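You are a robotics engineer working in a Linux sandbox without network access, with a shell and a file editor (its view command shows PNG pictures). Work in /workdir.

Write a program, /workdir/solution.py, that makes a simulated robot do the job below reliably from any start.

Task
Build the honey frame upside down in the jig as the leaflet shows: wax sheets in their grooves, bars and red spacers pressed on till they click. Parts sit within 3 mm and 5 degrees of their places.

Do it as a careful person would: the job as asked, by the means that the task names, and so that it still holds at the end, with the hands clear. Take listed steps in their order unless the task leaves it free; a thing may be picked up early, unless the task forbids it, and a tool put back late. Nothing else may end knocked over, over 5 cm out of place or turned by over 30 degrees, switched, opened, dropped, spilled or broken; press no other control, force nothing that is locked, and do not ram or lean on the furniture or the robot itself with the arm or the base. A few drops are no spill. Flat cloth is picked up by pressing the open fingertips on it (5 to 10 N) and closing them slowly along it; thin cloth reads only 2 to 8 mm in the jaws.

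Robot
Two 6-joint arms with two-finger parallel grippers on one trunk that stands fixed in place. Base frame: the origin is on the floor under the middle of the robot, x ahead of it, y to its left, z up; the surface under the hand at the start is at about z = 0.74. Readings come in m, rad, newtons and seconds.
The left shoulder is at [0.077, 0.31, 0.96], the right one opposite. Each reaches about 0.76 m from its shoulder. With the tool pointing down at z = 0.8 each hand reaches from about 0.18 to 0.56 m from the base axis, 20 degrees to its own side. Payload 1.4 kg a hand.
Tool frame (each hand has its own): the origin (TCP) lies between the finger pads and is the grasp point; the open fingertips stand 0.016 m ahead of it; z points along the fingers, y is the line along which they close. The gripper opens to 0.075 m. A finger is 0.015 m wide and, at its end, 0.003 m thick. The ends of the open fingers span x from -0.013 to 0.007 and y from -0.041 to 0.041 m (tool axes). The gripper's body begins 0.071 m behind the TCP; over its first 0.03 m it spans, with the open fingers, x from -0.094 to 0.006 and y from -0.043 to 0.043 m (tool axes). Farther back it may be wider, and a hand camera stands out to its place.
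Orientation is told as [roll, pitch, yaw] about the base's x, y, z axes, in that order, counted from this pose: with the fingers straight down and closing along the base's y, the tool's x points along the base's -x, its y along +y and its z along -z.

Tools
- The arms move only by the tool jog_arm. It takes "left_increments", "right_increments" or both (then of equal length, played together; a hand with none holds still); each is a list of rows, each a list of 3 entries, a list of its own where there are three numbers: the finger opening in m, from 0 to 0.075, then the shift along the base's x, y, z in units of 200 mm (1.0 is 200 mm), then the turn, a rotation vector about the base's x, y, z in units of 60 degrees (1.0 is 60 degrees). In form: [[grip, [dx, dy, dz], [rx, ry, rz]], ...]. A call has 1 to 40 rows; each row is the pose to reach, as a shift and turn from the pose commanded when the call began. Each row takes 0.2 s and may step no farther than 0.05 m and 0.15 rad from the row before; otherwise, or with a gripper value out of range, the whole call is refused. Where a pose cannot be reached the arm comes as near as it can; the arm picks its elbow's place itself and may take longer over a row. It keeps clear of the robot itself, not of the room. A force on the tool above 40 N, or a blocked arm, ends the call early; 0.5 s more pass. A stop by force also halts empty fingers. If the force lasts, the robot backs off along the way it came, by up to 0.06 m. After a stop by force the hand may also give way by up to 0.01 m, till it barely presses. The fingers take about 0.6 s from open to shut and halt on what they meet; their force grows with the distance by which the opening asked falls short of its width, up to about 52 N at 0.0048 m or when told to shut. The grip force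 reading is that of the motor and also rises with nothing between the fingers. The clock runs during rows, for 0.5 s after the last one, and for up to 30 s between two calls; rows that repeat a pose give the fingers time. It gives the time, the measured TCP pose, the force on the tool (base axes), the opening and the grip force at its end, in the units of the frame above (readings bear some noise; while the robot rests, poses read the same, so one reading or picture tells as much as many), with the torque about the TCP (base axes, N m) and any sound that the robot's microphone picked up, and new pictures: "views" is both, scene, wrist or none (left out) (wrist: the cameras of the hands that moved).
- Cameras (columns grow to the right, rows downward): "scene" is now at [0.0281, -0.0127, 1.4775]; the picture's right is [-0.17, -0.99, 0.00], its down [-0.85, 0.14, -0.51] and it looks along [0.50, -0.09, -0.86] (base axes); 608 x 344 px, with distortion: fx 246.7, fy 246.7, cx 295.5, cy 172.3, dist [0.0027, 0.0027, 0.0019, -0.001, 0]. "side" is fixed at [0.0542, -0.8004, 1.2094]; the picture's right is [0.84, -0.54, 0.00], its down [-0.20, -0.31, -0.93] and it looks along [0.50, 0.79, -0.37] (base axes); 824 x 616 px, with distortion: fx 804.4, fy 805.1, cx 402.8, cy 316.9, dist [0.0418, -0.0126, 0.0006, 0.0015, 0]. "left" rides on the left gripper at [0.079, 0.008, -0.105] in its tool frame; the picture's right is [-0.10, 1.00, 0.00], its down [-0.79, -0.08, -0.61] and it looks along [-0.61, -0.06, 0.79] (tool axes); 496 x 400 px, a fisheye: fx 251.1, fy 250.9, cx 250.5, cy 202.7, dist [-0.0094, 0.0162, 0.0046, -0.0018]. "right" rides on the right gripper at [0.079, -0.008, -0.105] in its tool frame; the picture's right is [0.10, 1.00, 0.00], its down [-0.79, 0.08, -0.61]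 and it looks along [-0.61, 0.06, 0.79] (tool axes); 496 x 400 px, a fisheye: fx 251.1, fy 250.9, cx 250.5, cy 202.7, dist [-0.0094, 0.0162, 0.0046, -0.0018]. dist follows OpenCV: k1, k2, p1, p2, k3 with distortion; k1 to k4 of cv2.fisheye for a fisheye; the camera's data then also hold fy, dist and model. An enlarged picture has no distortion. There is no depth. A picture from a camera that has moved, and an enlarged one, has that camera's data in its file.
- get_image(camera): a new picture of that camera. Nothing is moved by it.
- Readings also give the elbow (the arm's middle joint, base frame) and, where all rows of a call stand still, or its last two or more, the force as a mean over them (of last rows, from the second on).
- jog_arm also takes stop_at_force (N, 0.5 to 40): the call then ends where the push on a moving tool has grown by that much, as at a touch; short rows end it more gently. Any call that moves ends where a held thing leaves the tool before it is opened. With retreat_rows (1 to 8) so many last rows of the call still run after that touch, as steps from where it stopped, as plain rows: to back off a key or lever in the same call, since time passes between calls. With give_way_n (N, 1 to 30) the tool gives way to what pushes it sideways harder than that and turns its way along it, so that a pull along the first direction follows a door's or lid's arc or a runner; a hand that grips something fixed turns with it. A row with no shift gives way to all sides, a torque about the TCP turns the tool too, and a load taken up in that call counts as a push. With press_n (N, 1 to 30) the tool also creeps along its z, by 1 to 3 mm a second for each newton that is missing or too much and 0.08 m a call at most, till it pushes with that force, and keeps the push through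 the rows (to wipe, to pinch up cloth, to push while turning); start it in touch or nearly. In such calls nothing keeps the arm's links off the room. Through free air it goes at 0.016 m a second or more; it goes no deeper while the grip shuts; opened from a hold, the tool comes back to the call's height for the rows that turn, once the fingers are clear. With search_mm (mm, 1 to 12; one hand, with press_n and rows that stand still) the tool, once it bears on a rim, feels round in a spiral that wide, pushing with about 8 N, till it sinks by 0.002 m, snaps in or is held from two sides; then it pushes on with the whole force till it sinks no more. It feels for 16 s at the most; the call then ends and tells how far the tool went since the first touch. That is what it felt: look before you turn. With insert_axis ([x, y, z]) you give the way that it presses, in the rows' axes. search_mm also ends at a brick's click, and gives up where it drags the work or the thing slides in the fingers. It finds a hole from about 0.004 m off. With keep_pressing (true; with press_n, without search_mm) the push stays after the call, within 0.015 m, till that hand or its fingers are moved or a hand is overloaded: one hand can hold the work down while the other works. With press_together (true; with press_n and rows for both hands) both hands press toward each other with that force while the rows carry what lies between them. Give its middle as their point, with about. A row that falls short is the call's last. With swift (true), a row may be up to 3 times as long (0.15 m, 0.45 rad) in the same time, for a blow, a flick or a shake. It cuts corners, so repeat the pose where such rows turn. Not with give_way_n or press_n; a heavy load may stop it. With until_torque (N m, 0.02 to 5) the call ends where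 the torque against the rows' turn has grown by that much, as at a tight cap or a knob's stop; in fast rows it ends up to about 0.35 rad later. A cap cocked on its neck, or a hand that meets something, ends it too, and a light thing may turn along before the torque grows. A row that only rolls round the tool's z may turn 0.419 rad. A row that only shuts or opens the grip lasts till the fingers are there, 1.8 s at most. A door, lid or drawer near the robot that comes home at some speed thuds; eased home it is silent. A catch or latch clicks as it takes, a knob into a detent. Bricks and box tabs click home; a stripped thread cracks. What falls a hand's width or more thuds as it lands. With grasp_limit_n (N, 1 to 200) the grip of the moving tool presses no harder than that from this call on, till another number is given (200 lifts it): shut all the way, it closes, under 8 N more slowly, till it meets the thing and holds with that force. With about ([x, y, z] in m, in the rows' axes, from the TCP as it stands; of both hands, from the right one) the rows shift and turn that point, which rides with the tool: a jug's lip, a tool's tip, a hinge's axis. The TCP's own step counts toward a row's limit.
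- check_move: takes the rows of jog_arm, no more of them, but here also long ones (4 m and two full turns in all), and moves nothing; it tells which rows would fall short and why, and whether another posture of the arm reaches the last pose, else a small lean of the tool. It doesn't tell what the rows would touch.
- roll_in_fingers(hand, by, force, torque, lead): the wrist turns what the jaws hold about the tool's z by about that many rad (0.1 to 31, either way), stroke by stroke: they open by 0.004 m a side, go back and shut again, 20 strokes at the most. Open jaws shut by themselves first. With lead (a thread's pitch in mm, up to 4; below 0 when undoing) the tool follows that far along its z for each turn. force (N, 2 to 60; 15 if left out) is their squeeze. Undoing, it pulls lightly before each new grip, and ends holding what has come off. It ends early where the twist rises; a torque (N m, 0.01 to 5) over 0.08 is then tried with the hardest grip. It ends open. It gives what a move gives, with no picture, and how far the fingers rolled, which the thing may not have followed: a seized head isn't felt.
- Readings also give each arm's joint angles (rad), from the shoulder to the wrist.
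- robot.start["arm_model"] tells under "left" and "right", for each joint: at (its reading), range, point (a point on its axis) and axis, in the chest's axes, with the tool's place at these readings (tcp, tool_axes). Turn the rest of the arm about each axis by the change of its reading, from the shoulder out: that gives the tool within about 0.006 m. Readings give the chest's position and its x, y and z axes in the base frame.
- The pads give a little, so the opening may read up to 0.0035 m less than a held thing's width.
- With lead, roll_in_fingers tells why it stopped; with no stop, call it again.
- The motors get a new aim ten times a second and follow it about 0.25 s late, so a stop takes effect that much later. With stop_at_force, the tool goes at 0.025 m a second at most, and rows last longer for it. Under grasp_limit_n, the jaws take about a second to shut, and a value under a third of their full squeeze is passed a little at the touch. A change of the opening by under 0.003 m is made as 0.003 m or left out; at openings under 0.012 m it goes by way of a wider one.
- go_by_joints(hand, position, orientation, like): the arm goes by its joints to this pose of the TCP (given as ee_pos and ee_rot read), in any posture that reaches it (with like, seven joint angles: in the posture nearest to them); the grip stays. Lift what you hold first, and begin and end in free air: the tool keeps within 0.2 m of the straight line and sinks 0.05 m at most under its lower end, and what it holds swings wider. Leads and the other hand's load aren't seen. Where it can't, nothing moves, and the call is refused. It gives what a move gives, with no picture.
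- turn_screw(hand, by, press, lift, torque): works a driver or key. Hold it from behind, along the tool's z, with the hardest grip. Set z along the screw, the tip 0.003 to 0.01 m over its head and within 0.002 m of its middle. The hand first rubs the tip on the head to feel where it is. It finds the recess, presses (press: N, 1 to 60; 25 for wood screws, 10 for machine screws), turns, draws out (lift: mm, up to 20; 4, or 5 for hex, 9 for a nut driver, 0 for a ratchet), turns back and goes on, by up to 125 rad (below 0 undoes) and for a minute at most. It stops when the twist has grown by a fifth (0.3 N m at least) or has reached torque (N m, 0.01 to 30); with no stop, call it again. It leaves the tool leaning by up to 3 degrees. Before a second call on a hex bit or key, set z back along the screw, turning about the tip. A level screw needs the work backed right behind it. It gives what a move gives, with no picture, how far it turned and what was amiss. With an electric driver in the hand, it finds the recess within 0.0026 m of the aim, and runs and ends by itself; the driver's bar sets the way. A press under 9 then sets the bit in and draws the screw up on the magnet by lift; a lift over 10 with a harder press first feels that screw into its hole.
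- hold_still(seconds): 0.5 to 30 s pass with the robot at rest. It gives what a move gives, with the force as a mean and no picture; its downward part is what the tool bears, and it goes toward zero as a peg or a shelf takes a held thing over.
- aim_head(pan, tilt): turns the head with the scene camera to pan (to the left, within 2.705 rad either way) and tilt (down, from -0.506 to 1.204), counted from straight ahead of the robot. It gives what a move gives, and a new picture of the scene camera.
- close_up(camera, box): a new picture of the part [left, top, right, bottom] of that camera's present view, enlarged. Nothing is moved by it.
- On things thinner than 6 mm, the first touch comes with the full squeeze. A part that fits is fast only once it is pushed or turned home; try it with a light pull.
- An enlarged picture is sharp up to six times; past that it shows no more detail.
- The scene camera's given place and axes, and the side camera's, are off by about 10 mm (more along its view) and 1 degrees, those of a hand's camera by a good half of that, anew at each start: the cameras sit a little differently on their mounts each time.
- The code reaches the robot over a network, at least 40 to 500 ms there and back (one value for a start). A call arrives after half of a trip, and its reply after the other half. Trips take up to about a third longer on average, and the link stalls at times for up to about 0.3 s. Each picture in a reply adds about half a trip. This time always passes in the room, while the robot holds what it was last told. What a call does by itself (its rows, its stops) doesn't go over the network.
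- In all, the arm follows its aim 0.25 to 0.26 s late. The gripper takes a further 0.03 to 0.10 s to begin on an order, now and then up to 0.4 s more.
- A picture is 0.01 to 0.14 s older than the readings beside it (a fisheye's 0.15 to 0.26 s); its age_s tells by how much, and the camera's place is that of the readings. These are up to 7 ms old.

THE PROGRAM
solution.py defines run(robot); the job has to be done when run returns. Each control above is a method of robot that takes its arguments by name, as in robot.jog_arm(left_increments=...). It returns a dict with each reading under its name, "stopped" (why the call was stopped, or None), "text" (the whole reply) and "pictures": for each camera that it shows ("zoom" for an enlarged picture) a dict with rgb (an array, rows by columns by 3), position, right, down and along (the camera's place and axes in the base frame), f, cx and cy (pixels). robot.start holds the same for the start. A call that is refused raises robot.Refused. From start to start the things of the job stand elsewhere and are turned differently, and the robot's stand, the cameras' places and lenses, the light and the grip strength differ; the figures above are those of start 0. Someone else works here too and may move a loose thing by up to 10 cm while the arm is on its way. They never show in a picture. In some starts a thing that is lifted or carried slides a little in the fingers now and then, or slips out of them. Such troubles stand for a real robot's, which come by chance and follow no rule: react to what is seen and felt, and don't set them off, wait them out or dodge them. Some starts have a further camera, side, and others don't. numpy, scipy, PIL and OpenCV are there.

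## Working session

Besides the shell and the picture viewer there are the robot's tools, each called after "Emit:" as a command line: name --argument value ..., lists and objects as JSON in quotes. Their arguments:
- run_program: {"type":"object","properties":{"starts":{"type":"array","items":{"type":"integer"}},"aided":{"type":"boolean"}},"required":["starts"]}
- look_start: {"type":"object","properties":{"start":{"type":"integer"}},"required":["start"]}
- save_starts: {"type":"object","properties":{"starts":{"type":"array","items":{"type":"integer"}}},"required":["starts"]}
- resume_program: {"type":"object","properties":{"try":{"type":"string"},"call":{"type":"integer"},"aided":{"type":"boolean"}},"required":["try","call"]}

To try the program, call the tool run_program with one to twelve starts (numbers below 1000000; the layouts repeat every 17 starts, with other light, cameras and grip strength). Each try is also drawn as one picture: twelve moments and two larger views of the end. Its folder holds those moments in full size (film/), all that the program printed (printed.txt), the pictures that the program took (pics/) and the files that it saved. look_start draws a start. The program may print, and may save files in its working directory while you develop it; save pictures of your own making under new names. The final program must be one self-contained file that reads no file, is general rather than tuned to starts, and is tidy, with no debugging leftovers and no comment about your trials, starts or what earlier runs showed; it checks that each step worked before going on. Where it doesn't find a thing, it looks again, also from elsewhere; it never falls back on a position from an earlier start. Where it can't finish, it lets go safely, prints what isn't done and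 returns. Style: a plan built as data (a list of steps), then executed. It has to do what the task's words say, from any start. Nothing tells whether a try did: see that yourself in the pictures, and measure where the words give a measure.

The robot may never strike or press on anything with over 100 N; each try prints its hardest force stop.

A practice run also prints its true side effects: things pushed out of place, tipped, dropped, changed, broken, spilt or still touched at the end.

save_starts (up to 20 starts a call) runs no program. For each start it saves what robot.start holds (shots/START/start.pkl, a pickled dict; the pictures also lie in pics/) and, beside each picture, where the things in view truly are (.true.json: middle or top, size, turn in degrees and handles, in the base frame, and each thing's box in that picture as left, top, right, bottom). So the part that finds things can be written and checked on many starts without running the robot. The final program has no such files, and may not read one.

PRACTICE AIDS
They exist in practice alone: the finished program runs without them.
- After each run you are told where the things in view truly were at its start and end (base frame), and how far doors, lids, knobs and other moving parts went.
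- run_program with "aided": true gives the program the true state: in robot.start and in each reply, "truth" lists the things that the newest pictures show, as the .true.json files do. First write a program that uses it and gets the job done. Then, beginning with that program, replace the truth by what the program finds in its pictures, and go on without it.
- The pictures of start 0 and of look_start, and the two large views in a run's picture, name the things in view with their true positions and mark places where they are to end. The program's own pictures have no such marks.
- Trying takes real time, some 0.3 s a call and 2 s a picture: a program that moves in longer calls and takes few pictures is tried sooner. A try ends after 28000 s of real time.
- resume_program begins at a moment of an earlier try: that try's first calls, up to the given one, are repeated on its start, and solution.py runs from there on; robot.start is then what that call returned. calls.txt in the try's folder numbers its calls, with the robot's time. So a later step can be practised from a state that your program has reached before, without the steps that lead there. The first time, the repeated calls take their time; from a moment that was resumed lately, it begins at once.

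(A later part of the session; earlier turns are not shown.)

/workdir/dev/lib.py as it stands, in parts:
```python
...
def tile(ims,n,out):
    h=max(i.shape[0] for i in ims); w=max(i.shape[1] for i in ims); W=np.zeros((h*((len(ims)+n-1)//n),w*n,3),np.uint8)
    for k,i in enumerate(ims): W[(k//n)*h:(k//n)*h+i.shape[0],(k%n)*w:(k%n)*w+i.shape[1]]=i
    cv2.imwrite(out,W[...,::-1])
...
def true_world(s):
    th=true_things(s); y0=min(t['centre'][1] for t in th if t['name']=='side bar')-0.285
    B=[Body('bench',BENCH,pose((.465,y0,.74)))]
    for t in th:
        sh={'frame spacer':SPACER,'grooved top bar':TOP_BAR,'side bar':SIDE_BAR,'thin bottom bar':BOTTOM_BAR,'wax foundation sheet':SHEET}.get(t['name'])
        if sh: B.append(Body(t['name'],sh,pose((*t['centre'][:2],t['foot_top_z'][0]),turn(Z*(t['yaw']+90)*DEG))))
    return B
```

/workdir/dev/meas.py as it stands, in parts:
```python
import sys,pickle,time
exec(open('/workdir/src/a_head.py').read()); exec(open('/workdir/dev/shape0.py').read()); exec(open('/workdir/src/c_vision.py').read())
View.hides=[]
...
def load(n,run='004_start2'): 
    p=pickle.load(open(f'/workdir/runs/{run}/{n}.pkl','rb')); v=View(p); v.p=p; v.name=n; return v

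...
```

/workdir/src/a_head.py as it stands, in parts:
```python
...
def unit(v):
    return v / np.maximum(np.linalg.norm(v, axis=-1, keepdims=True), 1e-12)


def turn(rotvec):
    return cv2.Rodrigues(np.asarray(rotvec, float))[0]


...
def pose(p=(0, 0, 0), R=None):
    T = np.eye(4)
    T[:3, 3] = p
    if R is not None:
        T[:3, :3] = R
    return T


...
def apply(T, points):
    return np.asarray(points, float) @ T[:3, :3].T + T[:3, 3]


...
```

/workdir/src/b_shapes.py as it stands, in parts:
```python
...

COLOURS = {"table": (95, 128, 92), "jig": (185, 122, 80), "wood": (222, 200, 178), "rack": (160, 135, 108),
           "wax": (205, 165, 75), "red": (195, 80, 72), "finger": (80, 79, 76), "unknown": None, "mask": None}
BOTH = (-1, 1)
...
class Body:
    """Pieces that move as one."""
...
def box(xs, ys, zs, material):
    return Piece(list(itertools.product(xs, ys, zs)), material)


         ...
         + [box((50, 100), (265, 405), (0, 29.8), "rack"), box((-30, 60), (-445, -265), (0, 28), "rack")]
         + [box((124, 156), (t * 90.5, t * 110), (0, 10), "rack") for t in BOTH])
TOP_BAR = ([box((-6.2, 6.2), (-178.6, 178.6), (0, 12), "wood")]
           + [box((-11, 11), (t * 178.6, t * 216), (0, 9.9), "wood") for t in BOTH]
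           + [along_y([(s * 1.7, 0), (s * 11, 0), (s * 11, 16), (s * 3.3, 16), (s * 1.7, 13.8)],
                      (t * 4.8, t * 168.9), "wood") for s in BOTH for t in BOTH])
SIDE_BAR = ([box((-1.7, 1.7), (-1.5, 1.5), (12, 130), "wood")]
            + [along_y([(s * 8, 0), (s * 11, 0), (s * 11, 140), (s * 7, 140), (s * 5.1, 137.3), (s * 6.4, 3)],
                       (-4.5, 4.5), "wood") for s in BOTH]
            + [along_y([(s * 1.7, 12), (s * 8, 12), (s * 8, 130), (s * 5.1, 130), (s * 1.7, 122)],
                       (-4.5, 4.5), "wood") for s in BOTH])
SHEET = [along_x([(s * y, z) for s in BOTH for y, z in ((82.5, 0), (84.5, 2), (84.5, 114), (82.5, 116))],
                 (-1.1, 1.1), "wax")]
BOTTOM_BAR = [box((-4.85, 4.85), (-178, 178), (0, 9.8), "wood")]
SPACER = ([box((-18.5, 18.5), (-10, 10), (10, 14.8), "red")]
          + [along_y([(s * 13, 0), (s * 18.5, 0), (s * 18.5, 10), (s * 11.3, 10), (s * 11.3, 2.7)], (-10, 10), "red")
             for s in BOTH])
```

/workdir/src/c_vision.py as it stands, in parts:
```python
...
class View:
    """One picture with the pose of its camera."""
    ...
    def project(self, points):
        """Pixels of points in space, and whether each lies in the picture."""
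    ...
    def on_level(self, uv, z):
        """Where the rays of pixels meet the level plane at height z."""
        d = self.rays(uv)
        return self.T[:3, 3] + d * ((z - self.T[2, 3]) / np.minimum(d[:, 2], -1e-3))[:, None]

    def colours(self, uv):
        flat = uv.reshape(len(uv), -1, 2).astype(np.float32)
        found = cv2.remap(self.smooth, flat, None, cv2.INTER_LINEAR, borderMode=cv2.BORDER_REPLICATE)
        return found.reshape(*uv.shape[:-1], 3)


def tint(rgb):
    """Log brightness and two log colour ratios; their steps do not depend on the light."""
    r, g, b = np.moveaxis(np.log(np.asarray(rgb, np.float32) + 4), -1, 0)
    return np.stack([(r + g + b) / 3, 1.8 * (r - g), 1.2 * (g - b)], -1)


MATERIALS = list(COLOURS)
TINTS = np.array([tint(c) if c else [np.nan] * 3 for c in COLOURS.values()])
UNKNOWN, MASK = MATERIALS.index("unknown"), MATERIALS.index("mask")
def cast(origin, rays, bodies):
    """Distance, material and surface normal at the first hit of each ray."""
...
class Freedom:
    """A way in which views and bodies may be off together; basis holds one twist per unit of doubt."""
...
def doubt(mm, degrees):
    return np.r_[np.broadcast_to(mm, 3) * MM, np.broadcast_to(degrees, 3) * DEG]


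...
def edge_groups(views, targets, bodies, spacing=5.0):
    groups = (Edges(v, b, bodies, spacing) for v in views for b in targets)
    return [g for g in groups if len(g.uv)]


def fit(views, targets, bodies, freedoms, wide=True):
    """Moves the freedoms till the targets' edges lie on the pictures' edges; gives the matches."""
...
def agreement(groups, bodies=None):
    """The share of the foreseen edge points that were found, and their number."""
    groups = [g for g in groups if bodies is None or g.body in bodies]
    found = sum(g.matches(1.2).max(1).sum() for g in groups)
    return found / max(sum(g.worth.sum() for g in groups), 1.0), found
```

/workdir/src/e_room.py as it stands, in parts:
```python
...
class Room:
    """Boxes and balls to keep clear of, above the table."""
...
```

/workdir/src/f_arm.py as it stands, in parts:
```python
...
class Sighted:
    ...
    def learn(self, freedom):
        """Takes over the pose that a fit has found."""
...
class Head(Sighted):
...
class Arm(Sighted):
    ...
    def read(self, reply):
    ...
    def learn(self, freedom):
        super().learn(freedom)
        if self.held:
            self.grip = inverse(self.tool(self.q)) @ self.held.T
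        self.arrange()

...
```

View /tmp/o.png

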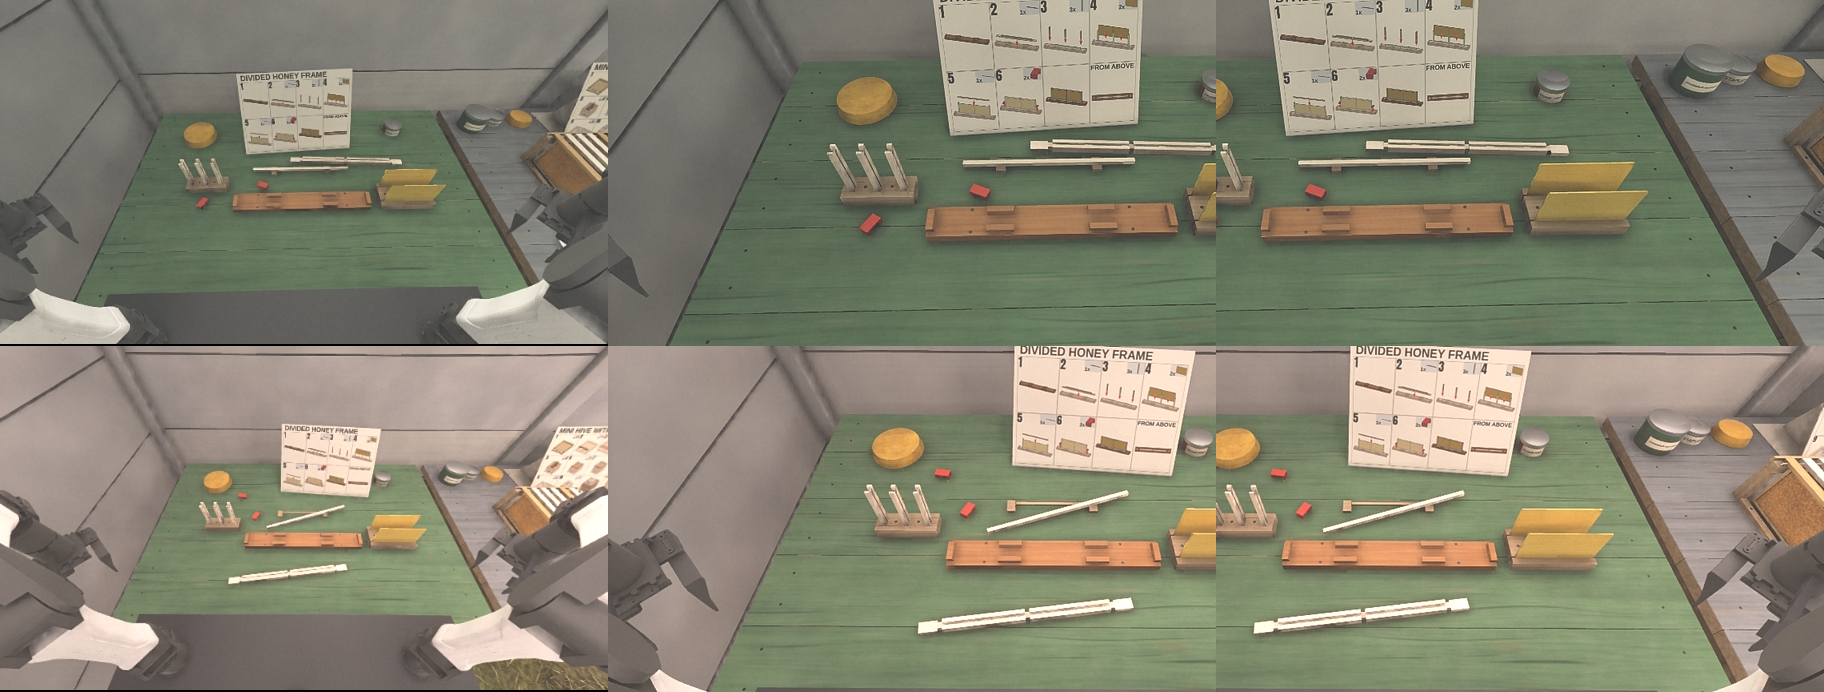

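```bash
cd /workdir && cat > /tmp/a.py <<'EOF'
exec(open('/workdir/dev/lib.py').read())
pics,log=pickle.load(open(f'runs/010_start0/log.pkl','rb')); v=View(pics[0])
print(v.on_level(np.array([[90,290],[160,112],[437,112],[535,285],[247,153],[350,148],[200,293],[480,287]],float),.74))
for s in range(17):
    st=pickle.load(open(f'shots/{s}/start.pkl','rb')); print(s,st['left_ee_pos'],st['right_ee_pos'],list(st['pictures']))
EOF
python /tmp/a.py
```

```text
[[ 0.2   0.57  0.74]
 [ 0.96  0.63  0.74]
 [ 0.95 -0.66  0.74]
 [ 0.21 -0.67  0.74]
 [ 0.7   0.19  0.74]
 [ 0.73 -0.23  0.74]
 [ 0.19  0.26  0.74]
 [ 0.2  -0.52  0.74]]
0 [0.2727, 0.4488, 0.9619] [0.2976, -0.1502, 1.0142] ['scene', 'right', 'left', 'side']
1 [0.2827, 0.4361, 0.9534] [0.3368, -0.2043, 0.9644] ['scene', 'right', 'left', 'side']
2 [0.2412, 0.489, 0.9959] [0.2811, -0.4347, 0.9621] ['scene', 'right', 'left', 'side']
3 [0.251, 0.4784, 1.006] [0.3136, -0.1117, 0.965] ['scene', 'right', 'left', 'side']
4 [0.2651, 0.4613, 0.9628] [0.3012, -0.1433, 0.9648] ['scene', 'right', 'left', 'side']
5 [0.2304, 0.5012, 1.0171] [0.2867, -0.4198, 0.9595] ['scene', 'right', 'left', 'side']
6 [0.2702, 0.4564, 0.9623] [0.3015, -0.144, 0.9643] ['scene', 'right', 'left', 'side']
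7 [0.2383, 0.4897, 0.9628] [0.281, -0.4322, 0.9609] ['scene', 'right', 'left', 'side']
8 [0.2458, 0.4831, 0.9954] [0.3157, -0.1057, 0.965] ['scene', 'right', 'left', 'side']
9 [0.3505, 0.1851, 0.9647] [0.3188, -0.0965, 0.9645] ['scene', 'right', 'left', 'side']
10 [0.2783, 0.4415, 0.9918] [0.3488, -0.1864, 0.9643] ['scene', 'right', 'left', 'side']
11 [0.288, 0.4242, 0.9645] [0.2826, -0.1782, 1.003] ['scene', 'right', 'left', 'side']
12 [0.273, 0.447, 0.9631] [0.3641, -0.2089, 0.9639] ['scene', 'right', 'left', 'side']
13 [0.2582, 0.4721, 1.0212] [0.2518, -0.1026, 1.0126] ['scene', 'right', 'left', 'side']
14 [0.2702, 0.456, 0.9627] [0.3049, -0.1351, 0.9642] ['scene', 'right', 'left', 'side']
15 [0.2398, 0.4917, 0.9617] [0.2687, -0.0543, 1.0076] ['scene', 'right', 'left', 'side']
16 [0.2691, 0.4565, 0.962] [0.3009, -0.1429, 1.0227] ['scene', 'right', 'left', 'side']
```

```bash
cd /workdir && python - <<'EOF'
s=open('src/b_shapes.py').read()
s=s.replace('''         + [box((124, 156), (t * 90.5, t * 110), (0, 10), "rack") for t in BOTH])
''','''         + [box((124, 156), (t * 90.5, t * 110), (0, 10), "rack") for t in BOTH]
         + [box((136, 144), (-90.5, 90.5), (0, 4), "rack")])
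''')
s+='''

def place(x, y, z):
    return pose(vec(x, y, z) * MM)


HALF_TURNS = [pose(R=turn(axis * np.pi)) for axis in (0 * Z, Z, X, Y)]


@dataclass(eq=False)
class Kind:
    """What parts of one kind have in common. Lengths are in mm, in the part's own frame."""
    name: str
    pieces: list
    holds: list        # where the pads may lie, the axis along which they close, and the width there
    turns: int         # how many of HALF_TURNS leave it looking the same
    entry: float       # how far above its seat it begins to go in
    presses: list = field(default_factory=list)    # where it is pushed home


TOP = Kind("top bar", TOP_BAR, [((0, y, 8), X, 22) for y in (-150, -140, -50, -40, -25, 25, 40, 50, 140, 150)], 2, 10)
SIDE = Kind("side bar", SIDE_BAR, [((0, 0, z), axis, width) for z in (80, 100, 115, 126)
                                   for axis, width in ((X, 22), (Y, 9))], 2, 16, [(0, 0, 140)])
WAX = Kind("wax sheet", SHEET, [((0, y, z), X, 2.2) for y in range(-60, 61, 15) for z in (88, 100)], 4, 128)
BOTTOM = Kind("bottom bar", BOTTOM_BAR, [((0, y, z), X, 9.7) for y in (-135, -110, -85, -60, -45, -30, 30, 45, 60, 85, 110, 135)
                                         for z in (4, 7.5)], 2, 10, [(0, y, 9.8) for y in (0, -173, 173)])
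RED = Kind("spacer", SPACER, [((0, 0, 8.5), X, 37), ((0, 0, 8.5), Y, 20)], 2, 10, [(0, 0, 14.8)])


class Part(Body):
    def __init__(self, kind, T):
        super().__init__(kind.name, kind.pieces, T)
        self.kind = kind
        self.centre = sum(self.bounds) / 2
        self.radius = np.linalg.norm(self.bounds[1] - self.centre)
        self.twins = [pose(self.centre) @ half @ pose(-self.centre) for half in HALF_TURNS[:kind.turns]]
        self.seat = None

    def middle(self):
        return apply(self.T, self.centre)

    def nearest_twin(self, T):
        """Of the poses that look like T, the one turned most like the part is now."""
        return max((T @ twin for twin in self.twins), key=lambda U: np.trace(U[:3, :3].T @ self.T[:3, :3]))


RACKED = ([(SIDE, place(75, y, 6)) for y in (285, 335, 385)] + [(WAX, place(x, -355, 6)) for x in (-15, 45)])
'''
open('src/b_shapes.py','w').write(s)
EOF
cat > src/g_find.py <<'EOF'


# ---------------------------------------------------------------- finding things on the table

CELL = 3 * MM
GRID = np.stack(np.meshgrid(np.arange(0.2, 0.9, CELL), np.arange(-0.66, 0.66, CELL), indexing="ij"), -1)


class Overhead:
    """What a view shows of the level plane at height z, leaving out what known bodies hide."""

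    def __init__(self, view, z, bodies):
        points = np.dstack([GRID, np.full(GRID.shape[:2], z)]).reshape(-1, 3)
        uv, inside = view.project(points)
        rays = unit(points - view.T[:3, 3])
        bare = np.isin(cast(view.T[:3, 3], rays, bodies)[1], (MATERIALS.index("table"), UNKNOWN))
        self.seen = (inside & bare).reshape(GRID.shape[:2])
        self.tints = tint(view.colours(uv.reshape(GRID.shape)))
        usual = self.seen & (GRID[..., 0] < 0.7) & (np.abs(GRID[..., 1]) < 0.5)
        if usual.any():
            self.tints += TINTS[MATERIALS.index("table")] - np.median(self.tints[usual], axis=0)

    def likeness(self, material):
        off = (self.tints - TINTS[MATERIALS.index(material)]) / (0.45, 0.27, 0.25)
        return (np.exp(-0.5 * (off ** 2).sum(2)) * self.seen).astype(np.float32)

    def patches(self, material, width, length, yaws, count):
        """The likeliest places (x, y, yaw) of an oblong of that material, its length along y at yaw 0."""
        likeness = self.likeness(material)
        half = int((np.hypot(width, length) / 2 + 0.02) / CELL)
        a, b = np.mgrid[-half:half + 1, -half:half + 1] * CELL
        scores = []
        for yaw in yaws:
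            out = np.maximum(np.abs(a * np.cos(yaw) + b * np.sin(yaw)) - width / 2,
                             np.abs(b * np.cos(yaw) - a * np.sin(yaw)) - length / 2)
            inner, rim = out < 0, (out > CELL) & (out < 4 * CELL)
            scores.append(cv2.filter2D(likeness, -1, (inner / inner.sum() - rim / rim.sum()).astype(np.float32),
                                       borderType=cv2.BORDER_CONSTANT))
        best, yaw_at = np.max(scores, 0), np.asarray(yaws)[np.argmax(scores, 0)]
        found = []
        while len(found) < count and best.max() > 0.08:
            k = np.unravel_index(best.argmax(), best.shape)
            found.append((*GRID[k], yaw_at[k]))
            a, b = np.moveaxis(GRID - GRID[k], -1, 0)
            c, s = np.cos(yaw_at[k]), np.sin(yaw_at[k])
            best[(np.abs(a * c + b * s) < width) & (np.abs(b * c - a * s) < 0.6 * length + 0.01)] = 0
        return found

    def backdrop(self):
        """Slabs that lean back from the feet of whatever stands at the far side, such as the leaflet."""
        other = (self.seen & (self.likeness("table") < 0.25) & (GRID[..., 0] > 0.62)).astype(np.uint8)
        solid = cv2.morphologyEx(other, cv2.MORPH_OPEN, np.ones((17, 17), np.uint8))
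        slabs = []
        for k in range(0, solid.shape[1] - 10, 10):
            rows = np.flatnonzero(solid[:, k:k + 10].any(1))
            if len(rows):
                slabs.append(Body("backdrop", [box((0, 100), (0, 30), (-50, 290), "unknown")],
                                  pose((*GRID[rows[0], k], TABLE_Z), turn(Y * 15 * DEG))))
        return slabs
EOF
cat > /tmp/a.py <<'EOF'
exec(open('/workdir/dev/lib.py').read())
ims=[]
for s in (0,9):
    pics,log=pickle.load(open(f'runs/010_start{s}/log.pkl','rb')); v=View(pics[1])
    t=time.time(); O=Overhead(v,.755,[]); print(time.time()-t)
    print(np.array(O.patches('jig',.07,.464,np.arange(-90,90,3)*DEG,2)),time.time()-t)
    print(np.array(O.patches('wood',.03,.43,np.arange(-90,90,2)*DEG,3)))
    print(np.array(O.patches('wood',.016,.356,np.arange(-90,90,2)*DEG,3)))
    print(np.array(O.patches('red',.04,.025,np.arange(-90,90,15)*DEG,3)))
    ims+=[(np.dstack([O.likeness(m) for m in ms])[::-1,::-1]*255).astype(np.uint8) for ms in(('jig','table','wood'),('red','wax','rack'))]
tile(ims,2,'/tmp/o.png')
for s in (0,9): print([(b.name,b.T[:2,3]) for b in true_world(s) if b.name in('bench','grooved top bar','thin bottom bar','frame spacer')])
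EOF
python /tmp/a.py
```

```text
0.023262739181518555
[[ 0.47 -0.02  0.  ]] 0.3765292167663574
[[ 0.65 -0.15 -0.03]
 [ 0.61  0.02  0.  ]
 [ 0.89 -0.03  0.  ]]
[[ 0.61 -0.02  0.  ]
 [ 0.65 -0.19 -0.03]
 [ 0.89 -0.07  0.  ]]
[[ 0.46  0.32 -0.79]]
0.01988530158996582
[[ 0.49 -0.03  0.  ]
 [ 0.49 -0.32  0.  ]] 0.3457491397857666
[[ 0.88 -0.14  0.  ]
 [ 0.76 -0.13 -0.1 ]
 [ 0.34  0.02  0.1 ]]
[[ 0.89 -0.1   0.  ]
 [ 0.34  0.02  0.1 ]
 [ 0.6  -0.05  0.31]]
[[ 0.73  0.25  0.79]
 [ 0.61  0.17 -0.79]]
[('bench', array([ 0.47, -0.03])), ('frame spacer', array([0.47, 0.31])), ('frame spacer', array([0.54, 0.11])), ('grooved top bar', array([ 0.65, -0.21])), ('thin bottom bar', array([ 0.6 , -0.03]))]
[('bench', array([ 0.47, -0.03])), ('frame spacer', array([0.59, 0.17])), ('frame spacer', array([0.71, 0.25])), ('grooved top bar', array([0.33, 0.02])), ('thin bottom bar', array([ 0.58, -0.05]))]
```

View /tmp/o.png

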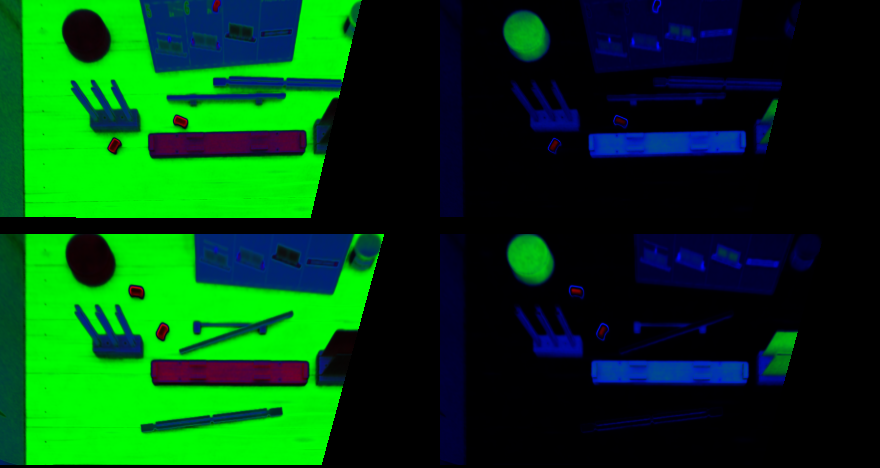

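```bash
cd /workdir && cat > /tmp/a.py <<'EOF'
exec(open('/workdir/dev/lib.py').read())
R={}
for s in range(17):
    st=pickle.load(open(f'shots/{s}/start.pkl','rb')); B=true_world(s)
    for cam in('scene','side'):
        v=View(st['pictures'][cam]); F=Freedom([v],v.T[:3,3],doubt(11,1.1)); G=fit([v],B,B,[F])
        h,w=v.rgb.shape[:2]; uv=np.mgrid[:w,:h].reshape(2,-1).T.astype(float)
        far,m,n=cast(v.T[:3,3],v.rays(uv),B); m=np.where(n[:,2]>0.9,m,m+20).reshape(w,h).T
        t=tint(v.rgb); tab=np.median(t[m==0],0)
        for k in np.unique(m):
            mask=cv2.erode((m==k).astype(np.uint8),np.ones((2,2)))>0
            if mask.sum()>8 and MATERIALS[k%20]!='unknown': R.setdefault((cam,MATERIALS[k%20],int(k//20)),[]).append(np.median(t[mask],0)-(tab if k else 0))
for k in sorted(R):
    a=np.array(R[k]); print(k,len(a),np.median(a,0),np.percentile(a,10,axis=0),np.percentile(a,90,axis=0))
print(dict(zip(MATERIALS,TINTS-TINTS[0])))
EOF
python /tmp/a.py
```

```text
('scene', 'jig', 0) 17 [0.2  0.8  0.09] [0.18 0.79 0.07] [0.22 0.85 0.1 ]
('scene', 'jig', 1) 17 [-0.28  0.57 -0.01] [-0.32  0.51 -0.04] [-0.23  0.62  0.  ]
('scene', 'rack', 0) 17 [ 0.09  0.53 -0.04] [ 0.07  0.51 -0.05] [ 0.14  0.55 -0.03]
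('scene', 'rack', 1) 17 [-0.1   0.44 -0.06] [-0.2   0.42 -0.08] [-0.05  0.47 -0.05]
('scene', 'red', 0) 17 [ 0.13  1.53 -0.15] [ 0.08  1.42 -0.16] [ 0.25  1.58 -0.13]
('scene', 'red', 1) 9 [-0.35  0.82 -0.08] [-0.48  0.71 -0.11] [-0.28  0.9  -0.06]
('scene', 'table', 0) 17 [ 4.75 -0.29  0.26] [ 4.61 -0.35  0.22] [ 4.83 -0.18  0.3 ]
('scene', 'wax', 1) 17 [0.22 0.57 0.39] [0.14 0.55 0.35] [0.26 0.6  0.41]
('scene', 'wood', 0) 17 [ 0.66  0.36 -0.16] [ 0.6   0.29 -0.18] [ 0.7   0.39 -0.13]
('scene', 'wood', 1) 17 [ 0.19  0.41 -0.11] [ 0.12  0.4  -0.12] [ 0.26  0.44 -0.1 ]
('side', 'jig', 0) 17 [0.18 0.84 0.09] [0.15 0.8  0.08] [0.2  0.86 0.1 ]
('side', 'jig', 1) 17 [-0.27  0.71 -0.02] [-0.36  0.66 -0.05] [-0.24  0.75 -0.01]
('side', 'rack', 0) 17 [ 0.13  0.58 -0.  ] [ 0.07  0.55 -0.01] [0.16 0.59 0.  ]
('side', 'rack', 1) 17 [-0.1   0.5  -0.06] [-0.21  0.48 -0.08] [-0.04  0.51 -0.04]
('side', 'red', 0) 17 [ 0.06  1.61 -0.14] [-0.    1.43 -0.16] [ 0.09  1.71 -0.13]
('side', 'red', 1) 17 [-0.38  1.08 -0.17] [-0.45  0.93 -0.19] [-0.31  1.17 -0.14]
('side', 'table', 0) 17 [ 4.82 -0.3   0.25] [ 4.76 -0.38  0.21] [ 4.89 -0.23  0.28]
('side', 'wax', 0) 12 [0.33 0.49 0.24] [0.24 0.44 0.21] [0.47 0.59 0.39]
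('side', 'wax', 1) 17 [0.18 0.61 0.39] [0.05 0.57 0.33] [0.24 0.65 0.44]
('side', 'wood', 0) 17 [ 0.67  0.36 -0.16] [ 0.61  0.28 -0.19] [ 0.69  0.42 -0.13]
('side', 'wood', 1) 17 [ 0.19  0.45 -0.12] [ 0.11  0.44 -0.13] [ 0.25  0.46 -0.11]
{'table': array([0., 0., 0.]), 'jig': array([0.16, 1.25, 0.1 ]), 'wood': array([ 0.63,  0.7 , -0.25]), 'rack': array([ 0.24,  0.82, -0.12]), 'wax': array([0.27, 0.9 , 0.53]), 'red': array([ 0.  ,  2.07, -0.26]), 'finger': array([-0.27,  0.54, -0.34]), 'unknown': array([nan, nan, nan]), 'mask': array([nan, nan, nan])}
```

```bash
cd /workdir && python - <<'EOF'
s=open('src/b_shapes.py').read()
i=s.index('COLOURS = {'); j=s.index('BOTH = ')
s=s[:i]+'''# How a level face of each material looks beside the table: brightness, red over green, green over blue (see tint).
LOOKS = {"table": (0, 0, 0), "jig": (0.19, 0.82, 0.09), "wood": (0.66, 0.37, -0.15), "rack": (0.2, 0.55, -0.03),
         "wax": (0.6, 0.59, 0.39), "red": (0.1, 1.5, -0.15), "finger": (-0.25, 0.33, -0.2),
         "unknown": (np.nan,) * 3, "mask": (np.nan,) * 3}
'''+s[j:]
open('src/b_shapes.py','w').write(s)
s=open('src/c_vision.py').read()
s=s.replace('''MATERIALS = list(COLOURS)
TINTS = np.array([tint(c) if c else [np.nan] * 3 for c in COLOURS.values()])''','''MATERIALS, TINTS = list(LOOKS), np.array(list(LOOKS.values()))''')
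open('src/c_vision.py','w').write(s)
s=open('src/g_find.py').read()
s=s.replace('''            self.tints += TINTS[MATERIALS.index("table")] - np.median(self.tints[usual], axis=0)''','''            self.tints -= np.median(self.tints[usual], axis=0)''')
s=s.replace('''        off = (self.tints - TINTS[MATERIALS.index(material)]) / (0.45, 0.27, 0.25)''','''        off = (self.tints - LOOKS[material]) / (0.35, 0.12 + 0.2 * LOOKS[material][1], 0.13)''')
open('src/g_find.py','w').write(s)
EOF
cat > src/h_cell.py <<'EOF'


# ---------------------------------------------------------------- the workplace as the robot knows it

TRUNK = Body("trunk", [box((-200, 130), (-250, 250), (0, 900), "unknown")], pose(Z * TABLE_Z))
WALL = [box((-400, 600), (625, 700), (0, 900), "unknown")]
ROUGH_BOUNDS = Body("work", [box((220, 900), (-700, 700), (0, 160), "unknown")], pose(Z * TABLE_Z))


def aimed(spot, directions, rolls, distance):
    """Tool poses that point at spot along the directions, from that distance."""
    poses = []
    for along in directions:
        across = unit(np.cross(along, Z + 0.01 * Y))
        R = np.c_[np.cross(across, along), across, along]
        poses += [pose(spot - along * distance, R @ turn(Z * roll)) for roll in rolls]
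    return np.array(poses)


def leaning(azimuths, tilts):
    """Directions that lean from straight down by the tilts, towards the azimuths (degrees)."""
    return [turn(Z * a * DEG) @ turn(-Y * t * DEG) @ -Z for a in azimuths for t in tilts]


class Cell:
    """Knows where things are, looks at them, and moves the arms between them."""

    def __init__(self, robot):
        self.robot = robot
        self.head = Head(robot)
        self.arms = [Arm(robot, "left", 1), Arm(robot, "right", -1)]
        self.fixed, self.backdrop, self.parts = [], [ROUGH_BOUNDS], []

    def other(self, arm):
        return self.arms[arm is self.arms[0]]

    def bodies(self):
        hands = [body for arm in self.arms for body in (*arm.fingers.values(), arm.palm, *arm.links)]
        return self.fixed + self.parts + hands

    def room(self, arm, without=(), alone=False):
        """All that the arm has to keep clear of; if alone, the other arm is taken to give way."""
        parts = [part for part in self.parts if part is not arm.held and part not in without]
        balls = None
        if not alone:
            other = self.other(arm)
            balls = other.balls(other.q)[::-1][:len(HAND_BALLS) + 11] + (0, 0, 0, 0.02)
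            balls = np.vstack([balls, np.c_[apply(other.T, [(0, 0, -0.015), (-0.03, 0, -0.04)]), (0.06, 0.07)]])
        return Room([TRUNK] + self.fixed + self.backdrop + parts, balls)

    # ------------------------------------------------------------ looking

    def look(self, shots, doubts):
        """Fits cameras and the doubted parts to the shots (camera, view); gives how well each part agrees."""
        shots = [(camera, view) for camera, view in shots if view]
        views, bodies = [view for _, view in shots], self.bodies()
        held = [arm.held for arm in self.arms if arm.held]
        marks = self.fixed + [part for part in self.parts if part.seat is not None and part not in doubts]
        cameras = {camera: camera.freedom([view for taker, view in shots if taker is camera])
                   for camera in dict.fromkeys([camera for camera, _ in shots] + [arm for arm in self.arms if arm.held])}
        parts = {part: Freedom([part], part.middle(), basis) for part, basis in doubts.items()}
        for camera, freedom in cameras.items():
            own = [view for taker, view in shots if taker is camera]
            if sum(len(group.uv) for group in edge_groups(own, marks, bodies, 7.0)) > 25:
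                fit(own, marks, bodies, [freedom])
        for part, freedom in parts.items():
            blur = [] if part in held else [Freedom([part], part.middle(), np.linalg.cholesky(cameras[camera].spread))
                                            for camera in list(cameras)[:1]]
            for loose in blur:
                loose.pivot = cameras[shots[0][0]].pivot
            fit(views, [part], bodies, [freedom] + [cameras[shots[0][0]]] * (not marks or part not in held) * 0)
        groups = fit(views, marks + list(parts), bodies, [*cameras.values(), *parts.values()], wide=False)
        for camera, freedom in cameras.items():
            camera.learn(freedom)
        return {part: agreement(groups, [part]) for part in parts}, groups
EOF
echo
```

```text
(no output)
```

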